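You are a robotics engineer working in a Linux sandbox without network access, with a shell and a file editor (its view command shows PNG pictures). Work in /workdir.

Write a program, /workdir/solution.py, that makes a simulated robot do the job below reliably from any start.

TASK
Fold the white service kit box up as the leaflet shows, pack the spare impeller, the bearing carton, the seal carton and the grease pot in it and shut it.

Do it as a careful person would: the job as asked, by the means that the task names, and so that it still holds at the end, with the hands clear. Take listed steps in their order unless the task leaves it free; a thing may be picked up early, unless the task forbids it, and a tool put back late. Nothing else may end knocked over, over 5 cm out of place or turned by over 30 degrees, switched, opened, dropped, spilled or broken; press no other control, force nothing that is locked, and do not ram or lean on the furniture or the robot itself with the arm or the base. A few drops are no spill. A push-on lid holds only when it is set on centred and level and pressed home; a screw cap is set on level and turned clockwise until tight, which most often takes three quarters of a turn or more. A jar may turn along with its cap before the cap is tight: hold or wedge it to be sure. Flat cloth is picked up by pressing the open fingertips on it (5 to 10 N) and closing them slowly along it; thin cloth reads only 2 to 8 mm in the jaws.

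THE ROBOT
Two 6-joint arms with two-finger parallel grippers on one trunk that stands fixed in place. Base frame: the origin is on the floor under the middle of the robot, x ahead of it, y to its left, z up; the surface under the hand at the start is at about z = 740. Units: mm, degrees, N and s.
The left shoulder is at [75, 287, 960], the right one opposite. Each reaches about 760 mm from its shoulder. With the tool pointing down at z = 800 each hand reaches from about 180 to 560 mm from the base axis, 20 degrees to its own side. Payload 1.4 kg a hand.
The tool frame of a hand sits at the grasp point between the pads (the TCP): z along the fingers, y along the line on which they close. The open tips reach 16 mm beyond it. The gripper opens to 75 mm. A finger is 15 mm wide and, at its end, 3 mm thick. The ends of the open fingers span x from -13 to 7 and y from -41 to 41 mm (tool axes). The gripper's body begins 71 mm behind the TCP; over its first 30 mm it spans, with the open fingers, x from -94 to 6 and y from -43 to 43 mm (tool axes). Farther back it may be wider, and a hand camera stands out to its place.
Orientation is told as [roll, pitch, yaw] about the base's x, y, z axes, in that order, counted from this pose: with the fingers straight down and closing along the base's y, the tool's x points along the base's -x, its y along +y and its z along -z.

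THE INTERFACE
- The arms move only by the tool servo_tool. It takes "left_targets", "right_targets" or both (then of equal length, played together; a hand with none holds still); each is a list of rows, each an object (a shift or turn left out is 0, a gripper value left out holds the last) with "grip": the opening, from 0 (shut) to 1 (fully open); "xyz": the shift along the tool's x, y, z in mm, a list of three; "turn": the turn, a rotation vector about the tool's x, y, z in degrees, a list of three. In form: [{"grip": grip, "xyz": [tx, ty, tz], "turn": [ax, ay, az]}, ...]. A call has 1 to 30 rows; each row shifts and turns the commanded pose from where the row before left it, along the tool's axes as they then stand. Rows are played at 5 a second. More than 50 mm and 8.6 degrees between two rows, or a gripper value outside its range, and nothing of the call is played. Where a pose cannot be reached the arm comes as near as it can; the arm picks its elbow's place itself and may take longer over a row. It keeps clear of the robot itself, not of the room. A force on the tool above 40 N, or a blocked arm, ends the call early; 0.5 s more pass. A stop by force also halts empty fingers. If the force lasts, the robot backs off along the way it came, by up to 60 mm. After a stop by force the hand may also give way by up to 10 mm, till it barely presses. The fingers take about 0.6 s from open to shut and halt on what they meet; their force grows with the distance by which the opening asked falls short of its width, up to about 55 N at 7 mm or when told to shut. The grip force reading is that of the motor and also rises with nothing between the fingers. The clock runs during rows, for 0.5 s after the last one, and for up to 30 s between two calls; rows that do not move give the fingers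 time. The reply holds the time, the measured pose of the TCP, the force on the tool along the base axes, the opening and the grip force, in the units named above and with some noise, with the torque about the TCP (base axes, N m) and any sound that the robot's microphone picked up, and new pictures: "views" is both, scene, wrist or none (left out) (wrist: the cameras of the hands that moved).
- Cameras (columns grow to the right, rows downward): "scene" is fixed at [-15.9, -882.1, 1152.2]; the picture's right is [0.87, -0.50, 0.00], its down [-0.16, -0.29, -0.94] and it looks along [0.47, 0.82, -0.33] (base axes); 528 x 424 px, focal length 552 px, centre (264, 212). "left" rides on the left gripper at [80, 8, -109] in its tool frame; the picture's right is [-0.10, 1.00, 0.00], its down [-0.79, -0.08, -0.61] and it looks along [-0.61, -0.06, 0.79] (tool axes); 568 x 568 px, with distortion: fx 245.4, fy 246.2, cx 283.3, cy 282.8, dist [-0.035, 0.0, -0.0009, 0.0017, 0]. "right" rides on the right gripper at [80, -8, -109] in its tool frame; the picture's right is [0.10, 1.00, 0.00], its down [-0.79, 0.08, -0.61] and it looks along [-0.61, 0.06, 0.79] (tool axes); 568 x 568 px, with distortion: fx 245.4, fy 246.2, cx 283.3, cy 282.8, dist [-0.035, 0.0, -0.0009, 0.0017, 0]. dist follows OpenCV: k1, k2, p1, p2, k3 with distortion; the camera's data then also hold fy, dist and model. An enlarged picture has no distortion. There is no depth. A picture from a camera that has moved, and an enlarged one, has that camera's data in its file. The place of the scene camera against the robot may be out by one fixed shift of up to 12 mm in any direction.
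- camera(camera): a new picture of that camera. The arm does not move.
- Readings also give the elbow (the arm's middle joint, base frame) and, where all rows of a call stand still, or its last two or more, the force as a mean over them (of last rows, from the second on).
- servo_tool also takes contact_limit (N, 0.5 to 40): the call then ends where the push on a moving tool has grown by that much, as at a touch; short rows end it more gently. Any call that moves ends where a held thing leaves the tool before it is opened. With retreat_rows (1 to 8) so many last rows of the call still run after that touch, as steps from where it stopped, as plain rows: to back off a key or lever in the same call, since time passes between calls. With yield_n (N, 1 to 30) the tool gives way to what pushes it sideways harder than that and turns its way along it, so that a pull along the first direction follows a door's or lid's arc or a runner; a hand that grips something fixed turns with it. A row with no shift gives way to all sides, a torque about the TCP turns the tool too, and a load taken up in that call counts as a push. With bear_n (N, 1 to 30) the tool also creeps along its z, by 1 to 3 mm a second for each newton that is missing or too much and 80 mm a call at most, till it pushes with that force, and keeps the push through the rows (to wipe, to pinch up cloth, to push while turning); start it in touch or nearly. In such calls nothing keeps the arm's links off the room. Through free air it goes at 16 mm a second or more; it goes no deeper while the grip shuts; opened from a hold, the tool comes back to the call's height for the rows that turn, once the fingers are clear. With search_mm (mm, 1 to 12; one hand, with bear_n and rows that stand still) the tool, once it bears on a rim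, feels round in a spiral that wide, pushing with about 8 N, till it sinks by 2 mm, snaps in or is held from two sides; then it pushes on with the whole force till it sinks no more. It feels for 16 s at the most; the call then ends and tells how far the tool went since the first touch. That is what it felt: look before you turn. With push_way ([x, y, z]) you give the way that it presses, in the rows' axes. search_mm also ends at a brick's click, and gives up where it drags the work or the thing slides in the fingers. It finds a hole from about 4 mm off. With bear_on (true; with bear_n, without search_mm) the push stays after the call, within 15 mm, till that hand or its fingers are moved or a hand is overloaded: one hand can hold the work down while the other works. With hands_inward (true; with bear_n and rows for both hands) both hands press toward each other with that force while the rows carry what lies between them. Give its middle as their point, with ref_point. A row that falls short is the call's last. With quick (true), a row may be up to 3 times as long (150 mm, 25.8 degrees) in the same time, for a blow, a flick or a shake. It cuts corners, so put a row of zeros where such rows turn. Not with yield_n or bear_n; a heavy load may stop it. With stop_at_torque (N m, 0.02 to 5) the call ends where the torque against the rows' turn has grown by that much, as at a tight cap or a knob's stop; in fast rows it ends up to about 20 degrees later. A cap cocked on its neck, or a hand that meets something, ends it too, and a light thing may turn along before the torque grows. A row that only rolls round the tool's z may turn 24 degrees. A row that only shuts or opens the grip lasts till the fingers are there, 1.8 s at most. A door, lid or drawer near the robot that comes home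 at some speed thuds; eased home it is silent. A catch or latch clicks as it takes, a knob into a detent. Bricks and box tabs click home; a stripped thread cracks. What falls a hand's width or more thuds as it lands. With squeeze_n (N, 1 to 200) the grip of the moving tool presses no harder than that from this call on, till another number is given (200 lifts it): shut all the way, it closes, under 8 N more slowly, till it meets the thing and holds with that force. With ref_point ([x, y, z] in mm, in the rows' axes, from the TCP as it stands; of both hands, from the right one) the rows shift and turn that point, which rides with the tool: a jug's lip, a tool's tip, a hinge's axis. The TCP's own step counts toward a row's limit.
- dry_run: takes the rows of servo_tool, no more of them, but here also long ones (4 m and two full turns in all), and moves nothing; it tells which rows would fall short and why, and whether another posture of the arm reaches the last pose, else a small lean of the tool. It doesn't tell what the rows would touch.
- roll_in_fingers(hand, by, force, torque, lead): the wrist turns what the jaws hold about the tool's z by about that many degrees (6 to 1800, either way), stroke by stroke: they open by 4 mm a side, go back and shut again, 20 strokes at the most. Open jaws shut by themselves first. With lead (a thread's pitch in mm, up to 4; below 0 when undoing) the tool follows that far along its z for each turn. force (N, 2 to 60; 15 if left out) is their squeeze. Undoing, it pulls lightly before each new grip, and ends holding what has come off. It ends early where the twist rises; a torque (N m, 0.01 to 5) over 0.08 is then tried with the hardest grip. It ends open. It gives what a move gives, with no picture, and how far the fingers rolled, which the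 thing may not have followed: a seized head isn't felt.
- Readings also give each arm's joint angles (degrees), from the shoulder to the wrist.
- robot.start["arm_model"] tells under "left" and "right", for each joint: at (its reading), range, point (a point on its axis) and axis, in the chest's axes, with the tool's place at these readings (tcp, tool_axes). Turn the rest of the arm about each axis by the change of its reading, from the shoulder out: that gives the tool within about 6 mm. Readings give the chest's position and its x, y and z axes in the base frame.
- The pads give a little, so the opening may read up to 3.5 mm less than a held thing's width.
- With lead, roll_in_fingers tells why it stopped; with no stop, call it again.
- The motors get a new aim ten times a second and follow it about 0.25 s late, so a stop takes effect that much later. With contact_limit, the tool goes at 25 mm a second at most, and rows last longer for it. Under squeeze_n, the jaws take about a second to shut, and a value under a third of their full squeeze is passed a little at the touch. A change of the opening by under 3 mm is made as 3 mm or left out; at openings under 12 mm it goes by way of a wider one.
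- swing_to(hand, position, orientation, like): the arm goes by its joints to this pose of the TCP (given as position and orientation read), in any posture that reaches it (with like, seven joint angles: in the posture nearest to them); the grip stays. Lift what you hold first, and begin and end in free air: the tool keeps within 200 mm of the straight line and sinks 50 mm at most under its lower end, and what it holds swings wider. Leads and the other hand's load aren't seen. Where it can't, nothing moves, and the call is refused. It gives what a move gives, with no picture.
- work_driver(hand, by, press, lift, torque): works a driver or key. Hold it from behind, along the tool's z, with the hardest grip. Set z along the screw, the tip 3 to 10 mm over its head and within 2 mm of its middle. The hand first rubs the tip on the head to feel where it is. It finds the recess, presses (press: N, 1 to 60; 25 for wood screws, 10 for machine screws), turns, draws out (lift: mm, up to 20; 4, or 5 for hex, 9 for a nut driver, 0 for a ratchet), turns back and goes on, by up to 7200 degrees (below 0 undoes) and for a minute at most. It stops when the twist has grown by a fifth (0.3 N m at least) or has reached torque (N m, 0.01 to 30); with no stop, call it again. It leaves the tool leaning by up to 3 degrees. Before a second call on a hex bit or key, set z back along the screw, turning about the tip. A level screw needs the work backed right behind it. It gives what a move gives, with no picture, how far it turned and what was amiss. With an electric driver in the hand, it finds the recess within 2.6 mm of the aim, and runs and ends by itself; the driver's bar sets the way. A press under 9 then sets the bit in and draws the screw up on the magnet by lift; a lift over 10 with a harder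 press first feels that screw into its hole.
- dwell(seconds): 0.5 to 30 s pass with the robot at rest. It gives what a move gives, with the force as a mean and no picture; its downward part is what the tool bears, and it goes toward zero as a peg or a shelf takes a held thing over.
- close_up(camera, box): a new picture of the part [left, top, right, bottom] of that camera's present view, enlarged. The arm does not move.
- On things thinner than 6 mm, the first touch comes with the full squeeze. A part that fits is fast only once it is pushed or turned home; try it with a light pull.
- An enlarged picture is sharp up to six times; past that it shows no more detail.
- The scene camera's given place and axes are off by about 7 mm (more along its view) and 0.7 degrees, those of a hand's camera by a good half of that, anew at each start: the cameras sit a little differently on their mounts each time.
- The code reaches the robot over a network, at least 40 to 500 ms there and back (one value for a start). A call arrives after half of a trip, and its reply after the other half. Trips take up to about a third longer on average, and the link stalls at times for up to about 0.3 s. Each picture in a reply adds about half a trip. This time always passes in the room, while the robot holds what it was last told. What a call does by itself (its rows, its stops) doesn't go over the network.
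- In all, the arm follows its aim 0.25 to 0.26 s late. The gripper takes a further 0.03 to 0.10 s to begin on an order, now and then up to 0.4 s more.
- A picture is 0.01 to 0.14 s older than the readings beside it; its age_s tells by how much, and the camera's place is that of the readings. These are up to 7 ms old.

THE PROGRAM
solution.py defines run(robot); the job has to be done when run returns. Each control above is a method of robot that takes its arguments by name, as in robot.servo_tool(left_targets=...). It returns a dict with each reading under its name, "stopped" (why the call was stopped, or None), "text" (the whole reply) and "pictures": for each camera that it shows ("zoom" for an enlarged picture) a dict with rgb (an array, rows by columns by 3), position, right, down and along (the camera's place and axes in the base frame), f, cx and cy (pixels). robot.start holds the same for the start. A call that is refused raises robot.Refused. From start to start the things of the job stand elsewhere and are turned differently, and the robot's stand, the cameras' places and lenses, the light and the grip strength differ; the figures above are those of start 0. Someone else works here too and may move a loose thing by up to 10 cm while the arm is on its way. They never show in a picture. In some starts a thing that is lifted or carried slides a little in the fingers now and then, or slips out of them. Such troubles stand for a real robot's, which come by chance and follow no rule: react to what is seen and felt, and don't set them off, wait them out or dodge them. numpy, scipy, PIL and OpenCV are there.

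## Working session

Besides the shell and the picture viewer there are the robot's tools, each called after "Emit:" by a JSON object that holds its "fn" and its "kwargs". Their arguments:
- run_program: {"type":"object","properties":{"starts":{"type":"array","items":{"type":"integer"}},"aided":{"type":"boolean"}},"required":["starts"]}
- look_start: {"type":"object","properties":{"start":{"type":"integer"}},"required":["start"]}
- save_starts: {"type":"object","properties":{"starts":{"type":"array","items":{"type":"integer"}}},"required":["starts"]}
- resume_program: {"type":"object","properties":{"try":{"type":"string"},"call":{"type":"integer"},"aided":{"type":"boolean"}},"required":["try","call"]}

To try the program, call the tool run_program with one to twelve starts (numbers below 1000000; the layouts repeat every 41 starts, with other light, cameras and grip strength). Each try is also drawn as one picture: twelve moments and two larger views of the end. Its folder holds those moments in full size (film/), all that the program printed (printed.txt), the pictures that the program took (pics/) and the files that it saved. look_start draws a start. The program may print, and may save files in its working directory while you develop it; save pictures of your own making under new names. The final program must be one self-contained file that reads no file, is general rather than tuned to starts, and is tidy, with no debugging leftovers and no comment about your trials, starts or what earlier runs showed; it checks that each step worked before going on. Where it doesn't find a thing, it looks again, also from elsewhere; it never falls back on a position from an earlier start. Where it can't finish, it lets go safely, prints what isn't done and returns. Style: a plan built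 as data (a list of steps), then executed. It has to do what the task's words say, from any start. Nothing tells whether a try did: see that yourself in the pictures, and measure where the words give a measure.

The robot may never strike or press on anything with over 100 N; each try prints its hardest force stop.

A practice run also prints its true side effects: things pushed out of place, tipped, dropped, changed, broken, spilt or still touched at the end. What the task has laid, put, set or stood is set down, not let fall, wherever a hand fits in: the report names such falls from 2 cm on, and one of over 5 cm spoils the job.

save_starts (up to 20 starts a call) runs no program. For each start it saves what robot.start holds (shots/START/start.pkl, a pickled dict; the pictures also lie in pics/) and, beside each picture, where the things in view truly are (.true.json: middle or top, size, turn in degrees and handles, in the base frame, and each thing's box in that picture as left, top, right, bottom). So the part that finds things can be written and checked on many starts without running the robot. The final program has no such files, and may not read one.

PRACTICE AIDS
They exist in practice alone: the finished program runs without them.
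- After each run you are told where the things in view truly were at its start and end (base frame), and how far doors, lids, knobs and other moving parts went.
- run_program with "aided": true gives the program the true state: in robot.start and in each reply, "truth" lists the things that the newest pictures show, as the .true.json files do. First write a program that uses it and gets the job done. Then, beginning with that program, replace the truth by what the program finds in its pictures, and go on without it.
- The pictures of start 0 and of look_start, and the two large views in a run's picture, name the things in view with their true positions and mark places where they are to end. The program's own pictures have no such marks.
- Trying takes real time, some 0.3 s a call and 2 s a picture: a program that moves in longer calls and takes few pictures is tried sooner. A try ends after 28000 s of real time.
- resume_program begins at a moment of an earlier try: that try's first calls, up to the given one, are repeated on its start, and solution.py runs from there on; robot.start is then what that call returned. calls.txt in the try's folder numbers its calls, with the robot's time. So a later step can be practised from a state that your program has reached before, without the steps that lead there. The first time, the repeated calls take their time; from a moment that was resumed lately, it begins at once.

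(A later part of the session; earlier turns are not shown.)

```bash
cd /workdir; cat src/p4_folding.py
```

```text
# --------------------------------------------------------------------------- folding

CREASE_MOMENT = 1.35e-3     # N m for each mm of a crease's length, once it yields
CREASE_YIELD, CREASE_SET = 10.0, 0.56
SETTING_TIME = 5.0          # s for which a fold is held; it then keeps 0.6 of its angle


def rest_after(angle):
    """The angle to which a crease springs back from this one."""
    return CREASE_SET * max(angle - CREASE_YIELD, 0)


def crease_moment(name, rest, angle):
    """The moment that holds a crease at an angle, N m."""
    share = np.clip((angle - rest) / (rest / CREASE_SET + CREASE_YIELD - rest), 0, 1)
    return CREASE_MOMENT * norm(PANEL[name].corners[1] - PANEL[name].corners[0]) * share


def crease_frame(box, name, along):
    """A point on a crease, the ways out to the panel when flat, along the crease and up."""
    panel = PANEL[name]
    out, axis, up = (box.way(way, panel.parent) for way in (panel.out, panel.axis, Z))
    return box.point(panel.hinge, panel.parent) + axis * along, out, axis, up


def edge_spots(name):
    """Places along a crease from which the panel's far edge is straight ahead."""
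    panel = PANEL[name]
    offsets = panel.corners - panel.hinge
    ends = offsets[offsets @ panel.out > panel.width - 0.5] @ panel.axis
    shares = (0.4, 0.6) if name == "inner wall" else (0.2, 0.5, 0.8)
    return [ends.min() + np.ptp(ends) * share for share in shares]


def rolled(out, up, roll, flip, lean):
    """Tool axes that close across a crease, with the hand's top rolled inward and leaned along it."""
    y, z = flip * (out * cosd(roll) + up * sind(roll)), out * sind(roll) - up * cosd(roll)
    return np.c_[cross(y, z), y, z] @ turn(Y, lean)


def lowest_x(axes):
    """The x of the fingertips' end that comes lowest."""
    return 0.5 - 5.5 * np.clip(axes[2, 0] * 10, -1, 1)


def pressing(spots, force, against=np.zeros(3), shapes=()):
    """The path and its variants for shut fingers that press the card down while the box takes these shapes."""
    def path(box, spot, heading, ahead, aside):
        axes = tool_axes(np.array([ahead, aside, -1]), turn(Z, heading) @ X)
        aim = Aim(box.point([*spot, CARD]), axes, 0, np.array([lowest_x(axes), 0, TIP]), against - force * Z)
        return [replace(pose, shape=shape) for shape in ({}, *shapes) for pose in (aim, aim.backed(55))]
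    return path, product(spots, range(0, 360, 45), (-0.2, 0.1, 0.4), (-0.8, -0.4, 0, 0.4, 0.8))


def steadiness(bench, work, holds):
    """For each hold, a margin against the work turning the box on the table or tipping it over the table's edge."""
    edge = np.array([bench.edge, 0, TABLE])
    turning = abs(cross(work.p - holds.p[:, None], work.force)[..., 2]).max(1) / (36 * np.maximum(-holds.force[:, 2], 12))
    pinning = cross(holds.p - edge, holds.force)[:, 1] + cross(work.p - edge, work.force)[:, 1].min()
    return np.minimum(25 * (1 - turning), pinning / 20)


class Hold:
    """While it lasts, the helping hand presses the card down, and the working hand is at its first aim."""

    def __init__(self, rig, path, ways, helping, helps):
        self.rig, self.path, self.helping = rig, path, helping
        self.hand, self.way, self.help = rig.choose_pair(path, ways, helping, helps, partial(steadiness, rig.bench))

    def __enter__(self):
        rig, helper = self.rig, other(self.hand)
        aims = self.path(rig.box, *self.way)
        rig.approach(self.hand, aims[0])
        rig.look(self.hand)
        press, above = self.helping(rig.box, *self.help)[:2]
        rig.travel(helper, above)
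        rig.land({helper: press})
        rig.belief.nudged(1.5, 0.4)
        rig.look(self.hand)
        return self

    def __exit__(self, trouble, *_):
        rig, helper = self.rig, other(self.hand)
        if not trouble:
            rig.go(helper, rig.aim[helper].eased(), rig.aim[helper].backed(75), step=20)


def lift_edge(rig, name):
    """Start a fold: one fingertip presses inside the crease, the other squeezes the edge, the hand rolls."""
    width = PANEL[name].width

    def straddle(box, along, flip, roll, press=0.0, lift=0.0, squeeze=False):
        hinge, out, _, up = crease_frame(box, name, along)
        axes, opening = rolled(out, up, roll, flip, 0), FULL_OPENING - (9 + roll / 6) * squeeze
        force = lift * (up * cosd(roll) - out * sind(roll))
        tip = np.array([lowest_x(axes), -flip * (opening / 2 + np.clip(1.5 + roll / 3, 0, 3)), TIP])
        return Aim(hinge - out * (FULL_OPENING - 7 - width) + up * CARD / 2, axes, opening, tip,
                   force - press * up - 5 * squeeze * out, cross(flip * axes[:, 1] * opening / 1000, force), 26 * squeeze)

    def path(box, *way):
        return [straddle(box, *way, 22, 19, 4, True), straddle(box, *way, -3, 20, 0, True), straddle(box, *way, -3).shifted(35 * Z)]

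    def at(*state):
        return straddle(box, *way, *state).shifted(off)

    hand, way = rig.choose(path, product(edge_spots(name), (1, -1)))
    rig.approach(hand, path(rig.box, *way)[-1], rig.sweep(hand, path(rig.box, *way)))
    rig.look(hand)
    box = rig.box
    off = rig.land({hand: straddle(box, *way, -3.5, 20)})[hand]
    rig.go(hand, at(-3.5, 20, -1, True), rest=3, squeeze_n=7)
    rig.go(hand, at(-3.5, 20, -1, True), rest=3, squeeze_n=10)
    rig.go(hand, at(3, 20, 5, True), swing=1.5, persist=2)
    for a in (9, 15, 22):
        rig.go(hand, at(a, 20, 4.5, True), swing=0.8, persist=2)
    rig.go(hand, at(5, 14, 0, True), at(5, 8), at(5).shifted(8 * Z), at(-3).shifted(40 * Z), rest=1, persist=2)
    rig.go(hand, at(-3).shifted(75 * Z), step=25, squeeze_n=200)


def raise_edge(rig, name, angle, tip, thrust):
    """Start a fold: the pad of an open finger thrusts against the edge of `tip` and carries it up."""
    width = (PANEL[tip].hinge - PANEL[name].hinge) @ PANEL[name].out + PANEL[tip].width

    def touch(box, along, flip, skew, a, onward=0.0, thrust=0.0, lead=0.0):
        hinge, out, _, up = crease_frame(box, name, along)
        axes = rolled(out, up, 0.2 * a - 5, flip, 0) @ turn(Z, skew)
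        pad = np.array([0.5, flip * FULL_OPENING / 2, TIP - min(width * sind(box.angle(name)) + CARD / 2, 10)])
        force = onward * (up * cosd(a) - out * sind(a)) - thrust * min(1, (100 - a) / 85) * (out * cosd(a) + up * sind(a))
        return Aim(hinge + width * (out * cosd(a + lead) + up * sind(a + lead)), axes, FULL_OPENING, pad, force, shape={name: a})

    def path(box, *way):
        rest = box.angle(name)
        beside = touch(box, *way, rest).shifted(7 * box.way(PANEL[name].out, PANEL[name].parent))
        return [beside.shifted(40 * Z), beside, *[touch(box, *way, a, need + 0.6, thrust, 300 / width) for a in (rest, 15, angle)]]

    need = crease_moment(name, 0, 90) / width * 1000
    out = rig.box.way(PANEL[name].out)
    with Hold(rig, path, product(edge_spots(tip), (1, -1), (0, -12, 12)), *pressing(behind(name), 10 + 1.2 * thrust, 0.35 * thrust * out)) as hold:
        hand, way, box = hold.hand, hold.way, rig.box
        rest, beside = box.angle(name), path(box, *way)[1]
        rig.go(hand, beside.shifted(8 * Z))
        rig.go(hand, replace(beside, force=-1.5 * Z), step=4, rest=1)
        rig.go(hand, touch(box, *way, rest, -1.5, 2), rest=1)
        rig.go(hand, touch(box, *way, rest, -1, thrust))
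        low, a, extra = rig.where(hand)[2] - width * sind(rest), rest, 0.0
        for _ in range(25):
            aim = touch(box, *way, a, need + extra, thrust, 300 / width)
            rig.go(hand, aim, step=3)
            before, a = a, np.degrees(np.arcsin(np.clip((rig.where(hand)[2] - low) / width, 0, 1)))
            extra += 0.6 * (a - before < 120 / width)
            if a > angle or extra > 2.5 or (touch(box, *way, a).p - rig.where(hand)) @ out > 25:
                break
        rig.go(hand, rig.here(hand).shifted(5 * out), path(box, *way)[0].shifted(30 * Z))


def raise_side(rig, name):
    """The harder the thrust, the surer the pad's hold on the edge; a lesser one does where the arms are cramped."""
    with suppress(OutOfReach):
        return raise_edge(rig, name, 26, name, 9)
    raise_edge(rig, name, 24, name, 8)


def behind(name, backs=(50, 90, 130)):
    """Places on a panel's parent that lie behind its crease."""
    panel, parent = PANEL[name], PANEL[PANEL[name].parent]
    spots = [panel.hinge - panel.out * back + panel.axis * along for back in backs for along in range(-60, 61, 30)]
    return [tuple(spot[:2]) for spot in spots if (spot @ parent.normals.T < (parent.corners * parent.normals).sum(1) - 14).all()]


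def pushing(box, name, along, roll, flip, lean, need, depth, opening=0):
    """A finger whose back touches a panel's outside near its edge; `need` N at the edge turn the panel."""
    panel = PANEL[name]
    out, radial, onward = box.way(panel.out), box.way(panel.out, name), box.way(Z, name)
    angle = (atand(radial[2], radial @ out) + 45) % 360 - 45
    edge = box.point(panel.hinge + panel.axis * along + panel.out * panel.width - Z * CARD / 2, name)
    axes = rolled(out, Z, roll, flip, lean)
    if angle < 90 + roll:       # the edge lies against the finger's back, where only friction carries it up
        p = edge + (out * sind(roll) - Z * cosd(roll)) * depth + flip * axes[:, 1] * (3 + depth / 6)
        slope = min(90 - angle, 9 - roll)
        force = (Z * sind(slope) - out * cosd(slope)) * need / sind(angle + slope)
    else:
        p = edge - radial * depth * 0.8 - onward * (1 + 3.5 * cosd(angle - 90 - roll))
        force = onward * need * panel.width / (panel.width - depth * 0.8)
    return Aim(p, axes, opening, np.array([lowest_x(axes), -flip * opening / 2, TIP]), force)


def fold_over(rig, name, angle):
    """Push a lifted panel over to an angle while the other hand holds its parent down."""
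    width = PANEL[name].width

    def path(box, along, flip, lean, first, last):
        rest, out = box.angle(name), box.way(PANEL[name].out)

        def at(a):
            roll, depth = np.interp(a, (30, 90), (first, last)), np.interp(a, (60, 90), (min(width * sind(rest), 12), 12))
            need = 900 * crease_moment(name, rest, a + 4) / width + np.interp(a, (134, 146), (0, 4))     # then the ears bend too
            return replace(pushing(box.folded({name: a}), name, along, roll, flip, lean, need, depth), shape={name: a})
        beside = at(rest).eased().shifted(8 * out)
        pushes = [at(a) for a in np.r_[np.linspace(rest, 132, 10), np.linspace(132, angle, 4)[1:]]]
        back = [at(a).eased() for a in np.linspace(angle, 0.55 * angle, 4)[1:]]
        return [beside.shifted(30 * Z), beside, *pushes, *back, back[-1].shifted(4 * out + 35 * Z)]

    ways = product(edge_spots(name), (1, -1), (-25, 0, 25, 45), np.array([-30, -20]) + max(rig.box.angle(name), 10), (0, 20))
    with Hold(rig, path, ways, *pressing(behind(name, (50, 90)), 20, shapes=[{name: a} for a in (90, 120, angle)])) as hold:
        hand, aims = hold.hand, path(rig.box, *hold.way)
        rig.go(hand, aims[0], aims[1].shifted(8 * Z), step=15)
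        rig.go(hand, replace(aims[1], force=-1.5 * Z), replace(aims[2], force=aims[2].force - Z), step=4, rest=1)
        rig.track(hand, aims[3:-4] + aims[-5:-4] * 2, step=4)
        rig.wait(SETTING_TIME)
        rig.go(hand, *aims[-4:], step=15)


def twist_ear(rig, name, last=154):
    """Pinch an ear from above and turn it round its crease while the other hand holds the base."""
    ear, side = PANEL[name], PANEL[name].parent

    def path(box, flip, upright, lean, ahead):
        rest = box.angle(name)

        def at(a, opening=CARD, upright=upright):
            shape = {side: upright, name: a}
            bent = box.folded(shape)
            out, top = bent.way(ear.out, name), bent.way(PANEL[side].out, name)
            pinch = bent.point(ear.hinge + ear.out * (32 if flip < 0 else 36) + PANEL[side].out * 2, name)
            axes = tool_axes(-top * cosd(lean) + out * sind(lean), flip * out)
            torque = bent.way(ear.axis, name) * crease_moment(name, rest, a) * (opening == CARD)
            return Aim(pinch, axes, opening, torque=torque, bite=9 * (opening == CARD), shape=shape, touching=(name, side))
        first, final = replace(at(rest + ahead, 60), p=at(rest, 60, box.angle(side)).p, shape={}), at(90, 30, 87)
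        return [first.backed(40), first, *[at(a) for a in np.linspace(rest + ahead, last, 6)],
                at(90, upright=87).eased(), final, final.backed(40)]

    ways = product((1, -1), (78, 85), (-20, 0, 20), (0, 15))
    with Hold(rig, path, ways, *pressing(product((-40, 0, 40), (-120, -50, 50, 120)), 12)) as hold:
        hand, aims = hold.hand, path(rig.box, *hold.way)
        rig.go(hand, *aims[:2])
        rig.go(hand, aims[2], rest=3, squeeze_n=30)
        rig.go(hand, *aims[3:-3], swing=7, rest=1)
        rig.wait(SETTING_TIME)
        rig.go(hand, *aims[-3:], swing=8, step=15, squeeze_n=200)


def raise_back(rig, angle=75):
    """Fold the back wall: one hand keeps it flat, the other pinches a side and tips the tray up."""
    def tipped(a):
        return {"back wall": a, "lying": "back wall"}

    def path(box, u, flip, lean):
        def at(a, opening=CARD, lift=0.0):
            bent = box.folded(tipped(a))
            axes = tool_axes(bent.way([0, sind(lean), -cosd(lean)]), bent.way(flip * Y))
            return Aim(bent.point([u, -15, 35]), axes, opening, force=lift * bent.way(Z), bite=9 * (opening == CARD),
                       shape=tipped(a), touching=("left side", "right side"))
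        lifting = [at(a, lift=2.5) for a in np.linspace(0, angle, 7)[1:]]
        return [at(0, 30).backed(45), at(0, 30), at(0), *lifting, *[at(a) for a in np.linspace(angle, 0, 5)[1:]], at(0, 30), at(0, 30).backed(45)]

    ways = product((-96.5, 96.5), (1, -1), (15, 30, 45, 55))
    with Hold(rig, path, ways, *pressing([(u, v) for u in (-15, 15) for v in (112, 122)], 14, shapes=[tipped(angle)])) as hold:
        hand, aims = hold.hand, path(rig.box, *hold.way)
        rig.go(hand, *aims[:2])
        rig.go(hand, aims[2], rest=3, squeeze_n=30)
        for aim in aims[3:9]:
            rig.go(hand, aim, swing=5)
        rig.wait(SETTING_TIME)
        rig.go(hand, *aims[9:11], swing=5)
        rig.go(other(hand), rig.aim[other(hand)].eased(), rig.aim[other(hand)].eased().shifted(70 * Z), step=20)
        rig.go(hand, *aims[11:], swing=5, squeeze_n=200)


def swing_lid(rig, last=165):
    """Put the shut fingers behind the lifted lid and push it up and over, so that both its creases set."""
    def shape(a):
        return {"back wall": min(a, 90), "lid": max(a - 90, 0)}

    def path(box, along, flip, first, lean):
        rest = box.angle("back wall") + box.angle("lid")

        def at(a, off=0.0, force=1.5, deep=1):
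            bent = box.folded(shape(a))
            roll, under = np.interp(a, (20, 100, 160), (first, -25, -10)), np.interp(a, (20, 60, 150), (15, 20, 80))
            gap = max(under * sind(roll + 90 - a), 0) + 4 + off
            axes = rolled(box.way(Y), Z, roll, flip, lean)
            return Aim(bent.point([along, 343 - under * deep, -gap], "flap"), axes, 0, force=bent.way(force * Z, "flap"),
                       shape=shape(a), touching=("flap",))
        back = [replace(at(a, force=0), shape={}, touching=("flap", "lid")) for a in np.linspace(last, 80, 4)[1:]]
        return [at(rest, 12, 0, -1.5), at(rest, 12, 0), *map(at, np.r_[np.linspace(rest, 125, 7), np.linspace(125, last, 4)[1:]]), *back, back[-1].backed(40)]

    ways = product((-45, 0, 45), (1, -1), (-55, -40), (-30, 0, 30))
    with Hold(rig, path, ways, *pressing(product((-45, 0, 45), (-40, -25)), 14, shapes=[shape(125)])) as hold:
        hand, aims = hold.hand, path(rig.box, *hold.way)
        rig.go(hand, *aims[:9], step=15)
    for name, angle in shape(125).items():
        rig.belief.expect(name, angle, 10)
    rig.park(other(hand))
    rig.go(hand, *aims[9:-4], step=15)
    rig.wait(SETTING_TIME)
    rig.go(hand, *aims[-4:], step=20)


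def change_to(box, goal):
    return np.r_[goal[:2] - box.place[:2], wrapped(goal[2] - box.place[2])]


def carry(rig, goal):
    """Pinch a standing wall and slide the box to a new place."""
    change = change_to(rig.box, goal)

    def path(box, u, v, flip, lean):
        thick = CARD if abs(u) > 90 else 10
        axes = rolled(box.way(X if thick == CARD else Y), Z, 0, flip, lean)
        first = Aim(box.point([u, v, 36]), axes, thick, bite=9, touching=tuple(INDEX))
        aims = []
        for share in np.linspace(0, 1, 5):
            moved = Box(box.place + change * share, box.angles)
            aims.append(replace(first, p=moved.point([u, v, 36]), axes=moved.axes @ box.axes.T @ axes, shape={"place": tuple(moved.place)}))
        before, after = (replace(aim, opening=30, bite=0) for aim in (aims[0], aims[-1]))
        return [before.backed(40), before, *aims, after, after.backed(40)]

    walls = {"left side": (-96.5, -30), "right side": (96.5, -30), "inner wall": (0, -83.2)}
    spots = [spot for name, spot in walls.items() if rig.box.angle(name) > 80]
    hand, way = rig.choose(path, [(*spot, flip, lean) for spot, flip, lean in product(spots, (1, -1), (-30, 0, 30))])
    aims = path(rig.box, *way)
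    rig.approach(hand, aims[0], rig.sweep(hand, aims))
    rig.look(hand)
    aims = path(rig.box, *way)
    rig.go(hand, *aims[:2])
    rig.go(hand, aims[2], rest=3, squeeze_n=30)
    rig.go(hand, *aims[3:-2], step=12, rest=2)
    rig.belief.x[PLACE] += change
    rig.go(hand, *aims[-2:], squeeze_n=200)


def twist_panel(rig, name, pinches, carried, last):
    """Pinch a panel of the lid and turn it round its crease while the other hand holds the base.

    `pinches` are places on the flat blank; `carried` are the angles by which the lid may give way meanwhile."""
    panel, moving = PANEL[name], (name, "back wall", "lid")

    def path(box, pinch, flip, lean, ahead, given):
        rest = np.array([box.angle(crease) for crease in moving])

        def at(angles, opening=CARD):
            shape = dict(zip(moving, angles))
            bent, inward = box.folded(shape), turn(Z, lean) @ -Y
            axes = tool_axes(bent.way(inward, name), bent.way(flip * cross(inward, Z), name))
            torque = bent.way(panel.axis, name) * crease_moment(name, rest[0], angles[0]) * (opening == CARD)
            return Aim(bent.point([*pinch, CARD / 2], name), axes, opening, torque=torque, bite=9 * (opening == CARD),
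                       shape=shape, touching=(name,))
        first, final = rest + [ahead, 0, 0], np.array([last, *(rest[1:] + given * np.array([0.6, 0.4]))])
        start = replace(at(first, 40), p=at(rest).p, shape={})
        loose = max(0.6 * last, first[0]), *(rest[1:] + final[1:]) / 2
        return [start.backed(35), start, *map(at, np.linspace(first, final, 7)), at(loose).eased(), at(loose, 22), at(loose, 22).backed(30)]

    ways = product(pinches, (1, -1), (-45, -30, -15, 0, 15, 30, 45), (0, 20), carried)
    with Hold(rig, path, ways, *pressing(product((-55, 0, 55), (-45, -10)), 12)) as hold:
        hand, aims = hold.hand, path(rig.box, *hold.way)
        rig.go(hand, *aims[:2])
        rig.go(hand, aims[2], rest=3, squeeze_n=40)
        for aim in aims[3:-3]:
            rig.go(hand, aim, swing=7, persist=2)
        rig.wait(SETTING_TIME)
        rig.go(hand, *aims[-3:], swing=8, step=15, squeeze_n=200, persist=2)


def twist_wing(rig, name):
    twist_panel(rig, name, [(123 * np.sign(PANEL[name].hinge[0]), 274)], (-20, 0, 20), 152)


def twist_flap(rig):
    """The flap is left well short of square: it then presses on the front wall and keeps the lid shut."""
    twist_panel(rig, "flap", [(-40, 329), (40, 329)], (0, -20), 100)


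def shut_lid(rig):
    """One hand stands the back wall up and lowers the lid; the other holds the front wall as a shoehorn for the flap."""
    def horn(box, u, flip, lean):
        def at(roll, gap, outward=0, down=0):
            return Aim(box.point([u, -78, 54]), rolled(box.way(-Y), Z, -roll, flip, lean), gap,
                       np.array([0.5, -flip * gap / 2, TIP - 11]), box.way([0, -outward, -down]), touching=tuple(INDEX))
        return [at(45, 27, 0, 4), at(45, 27).shifted(45 * Z), at(35, 30, 0, 1), at(25, 35), at(14, 40), at(14, 40).backed(50)]

    def path(box, along, flip, lean, last):
        back, lid = box.angle("back wall"), box.angle("lid")

        def at(upright, over, reach, push, drag=0.0, off=0.0):
            a, shape = upright + over, {"back wall": upright, "lid": over}
            bent, axes = box.folded(shape), rolled(box.way(Y), Z, np.interp(a, (45, 110, 180), (-60, -45, last)), flip, lean)
            spot = [along, 137.5 + reach, -off - np.interp(a, (45, 90, 160), (8, 4, 0))]
            return Aim(bent.point(spot, "lid"), axes, 0, force=bent.way([0, drag * push, push], "lid"), shape=shape, touching=("lid",))
        reach, low = np.interp(back + lid, (45, 85), (140, 15)), max(back, 42)
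        sliding = [at(back + (low - back) * share, lid + 10 * share, reach + (15 - reach) * share, 0.5 + share) for share in (0, 0.33, 0.67, 1)]
        rising = [at(a, lid + 14, 18, np.interp(a, (42, 90), (1, 3.5))) for a in np.linspace(low, 90, 4)[1:]]
        climbing = [at(90, *state, 0.6) for state in ((57, 35, 3.5), (61, 65, 2.5), (63, 95, 2), (64, 115, 2))]
        closing = [at(90, over, 110, push, 0.2) for over, push in ((63, 4), (66, 7), (72, 8), (78, 8), (82, 9))]
        return [at(back, lid, reach, 0, off=15).backed(35), at(back, lid, reach, 0, off=15), *sliding, *rising, *climbing, *closing,
                at(90, 90, 110, 8, 0.2), at(90, 90, 110, 14, 0.2)]

    with Hold(rig, path, product((-30, 0, 30), (1, -1), (-30, 0, 30), (-30, -15)), horn, product((-25, 0, 25), (1, -1), (-20, 0, 20))) as hold:
        hand, helper, aims = hold.hand, other(hold.hand), path(rig.box, *hold.way)
        horns = horn(rig.box, *hold.help)
        for aim in aims[:14]:
            rig.go(hand, aim, step=8)
        for aim in horns[2:5]:
            rig.go(helper, aim, swing=3)
        for aim in aims[14:-2]:
            rig.go(hand, aim, step=4, rest=1)
        rig.go(helper, horns[5])
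    for aim in aims[-2:]:
        rig.go(hand, aim, step=4, rest=2)
    rig.wait(SETTING_TIME)
    for force in (8, 4, 0):
        rig.go(hand, replace(aims[-1], force=-force * Z), rest=1)
    rig.go(hand, aims[-1].eased().shifted(15 * Z), step=5)
    rig.go(hand, aims[-1].eased().shifted(120 * Z + 60 * rig.box.way(Y)), step=20)


def roll_front(rig, opening=58):
    """Push the front wall up and the inner wall over it, then squeeze the two until the tabs click."""
    names = "front wall", "wall top", "inner wall"

    def straddle(box, along, flip, lean, v, z, gap, roll=0, inner=False, **load):
        """The fingertip outside the wall, or the inner one, is at v and z."""
        axes = rolled(box.way(-Y), Z, roll, flip, lean)
        return Aim(box.point([-along, v, z]), axes, gap, np.array([lowest_x(axes), (0.5 - inner) * flip * gap, TIP]),
                   shape=dict(zip(names, (90, 90, np.interp(z, (14, 52), (90, 10))))), **load)

    def path(box, roll, *way):
        rest, out = [box.angle(name) for name in names], box.way(-Y)

        def push(angles, need):
            shape = dict(zip(names, angles))
            tilt = np.interp(sum(angles), (40, 120), (-10, roll))
            return replace(pushing(box.folded(shape), "inner wall", way[0], tilt, *way[1:], need, 14, opening), shape=shape)
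        beside = push(rest, 0).shifted(10 * out)
        rising = [push((a, rest[1] + 4, rest[2] + 3), 2.5) for a in np.linspace(rest[0] + 10, 90, 5)]
        over = [push((88, a, 10), 4) for a in np.linspace(15, 60, 4)]
        down = [straddle(box, *way, -48, z, 56, inner=True, force=pull * out - 7 * Z) for z, pull in ((59, 2), (49, 1.5), (43, 0))]
        shut = [straddle(box, *way, -88, 7, 10, tilt, force=-5 * Z, bite=10, touching=names) for tilt in (5, -6, 10)]
        return [beside.shifted(40 * Z), beside, *rising, *over, *down, *shut]

    ways = product((0, 10), (-15, 15), (1, -1), (-20, 0, 20))
    with Hold(rig, path, ways, *pressing([(u, v) for u in (-20, 0, 20) for v in (30, 50)], 18)) as hold:
        hand, box, way, aims = hold.hand, rig.box, hold.way[1:], path(rig.box, *hold.way)
        rig.go(hand, *aims[:2])
        for aim in aims[2:-3]:
            rig.go(hand, aim, step=6, persist=3)
        rig.heard = ""
        for down in (3, 10, 16):
            rig.go(hand, straddle(box, *way, -87.5, 6, 31, 5, force=-down * Z), step=5, rest=1, squeeze_n=10, persist=3)
            if rig.where(hand)[2] < TABLE + 11:
                break
        for aim, squeeze in zip(aims[-3:], (45, 45, 8)):
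            rig.go(hand, aim, rest=3, squeeze_n=squeeze, persist=3)
        free, top = straddle(box, *way, -95, 10, 24), straddle(box, *way, -83.5, 54, 0)
        rig.go(hand, free, free.backed(58), top.shifted(12 * Z), step=20, squeeze_n=200)
        rig.go(hand, top, replace(top, force=-18 * Z), step=4, rest=2)
        rig.go(hand, top, top.backed(40), step=15)


def drag(rig, goal, force=12):
    """Slide the blank over the table, pressing it down with both hands."""
    start, change = rig.box.place, 1.1 * change_to(rig.box, goal)
    spots = [list(product((-50, 0, 50), vs)) for vs in ((-120, -50), (160, 220))]
    count = int(max(norm(change[:2]) / 20, abs(change[2]) / 5)) + 1

    def path(box, spot, heading, ahead, aside, count=1):
        axes = tool_axes(np.array([ahead, aside, -1]), turn(Z, heading) @ X)
        points = [Box(start + change * share, box.angles).point([*spot, CARD]) for share in np.linspace(0, 1, count + 1)]
        pull = unit(points[1] - points[0]) * 0.42 * force
        aims = [Aim(p, axes, 0, np.array([lowest_x(axes), 0, TIP]), pull - force * Z) for p in points]
        return [aims[0].eased().shifted(40 * Z), *aims, aims[-1].eased().shifted(40 * Z)]

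    ways = [list(product(part, range(0, 360, 90), (-0.2, 0.1, 0.4, 0.7), (-0.4, 0, 0.4))) for part in spots]
    hand, *chosen = rig.choose_pair(path, ways[0], path, ways[1], lambda work, holds: 99 + 0 * holds.opening)
    paths = {h: path(rig.box, *way, count) for h, way in zip((hand, other(hand)), chosen)}
    rig.approach(hand, paths[hand][0])
    rig.travel(other(hand), paths[other(hand)][0])
    rig.look(hand)
    rig.move({h: [aims[1].eased(), replace(aims[1], force=-force * Z), *aims[1:-1]] for h, aims in paths.items()}, step=8, rest=2)
    spots = [rig.where(h) for h in paths]
    rig.move({h: [rig.here(h), rig.here(h).shifted(60 * Z)] for h in paths}, step=20)
    before = [aims[1].p for aims in paths.values()]
    turned = atand(*(spots[1] - spots[0])[1::-1]) - atand(*(before[1] - before[0])[1::-1])
    middle = np.mean(spots, 0) + turn(Z, turned) @ (rig.box.origin - np.mean(before, 0))
    rig.belief.x[PLACE] = *middle[:2], start[2] + wrapped(turned)
    rig.belief.nudged(0.15 * norm(change[:2]), 0.15 * abs(change[2]))
```

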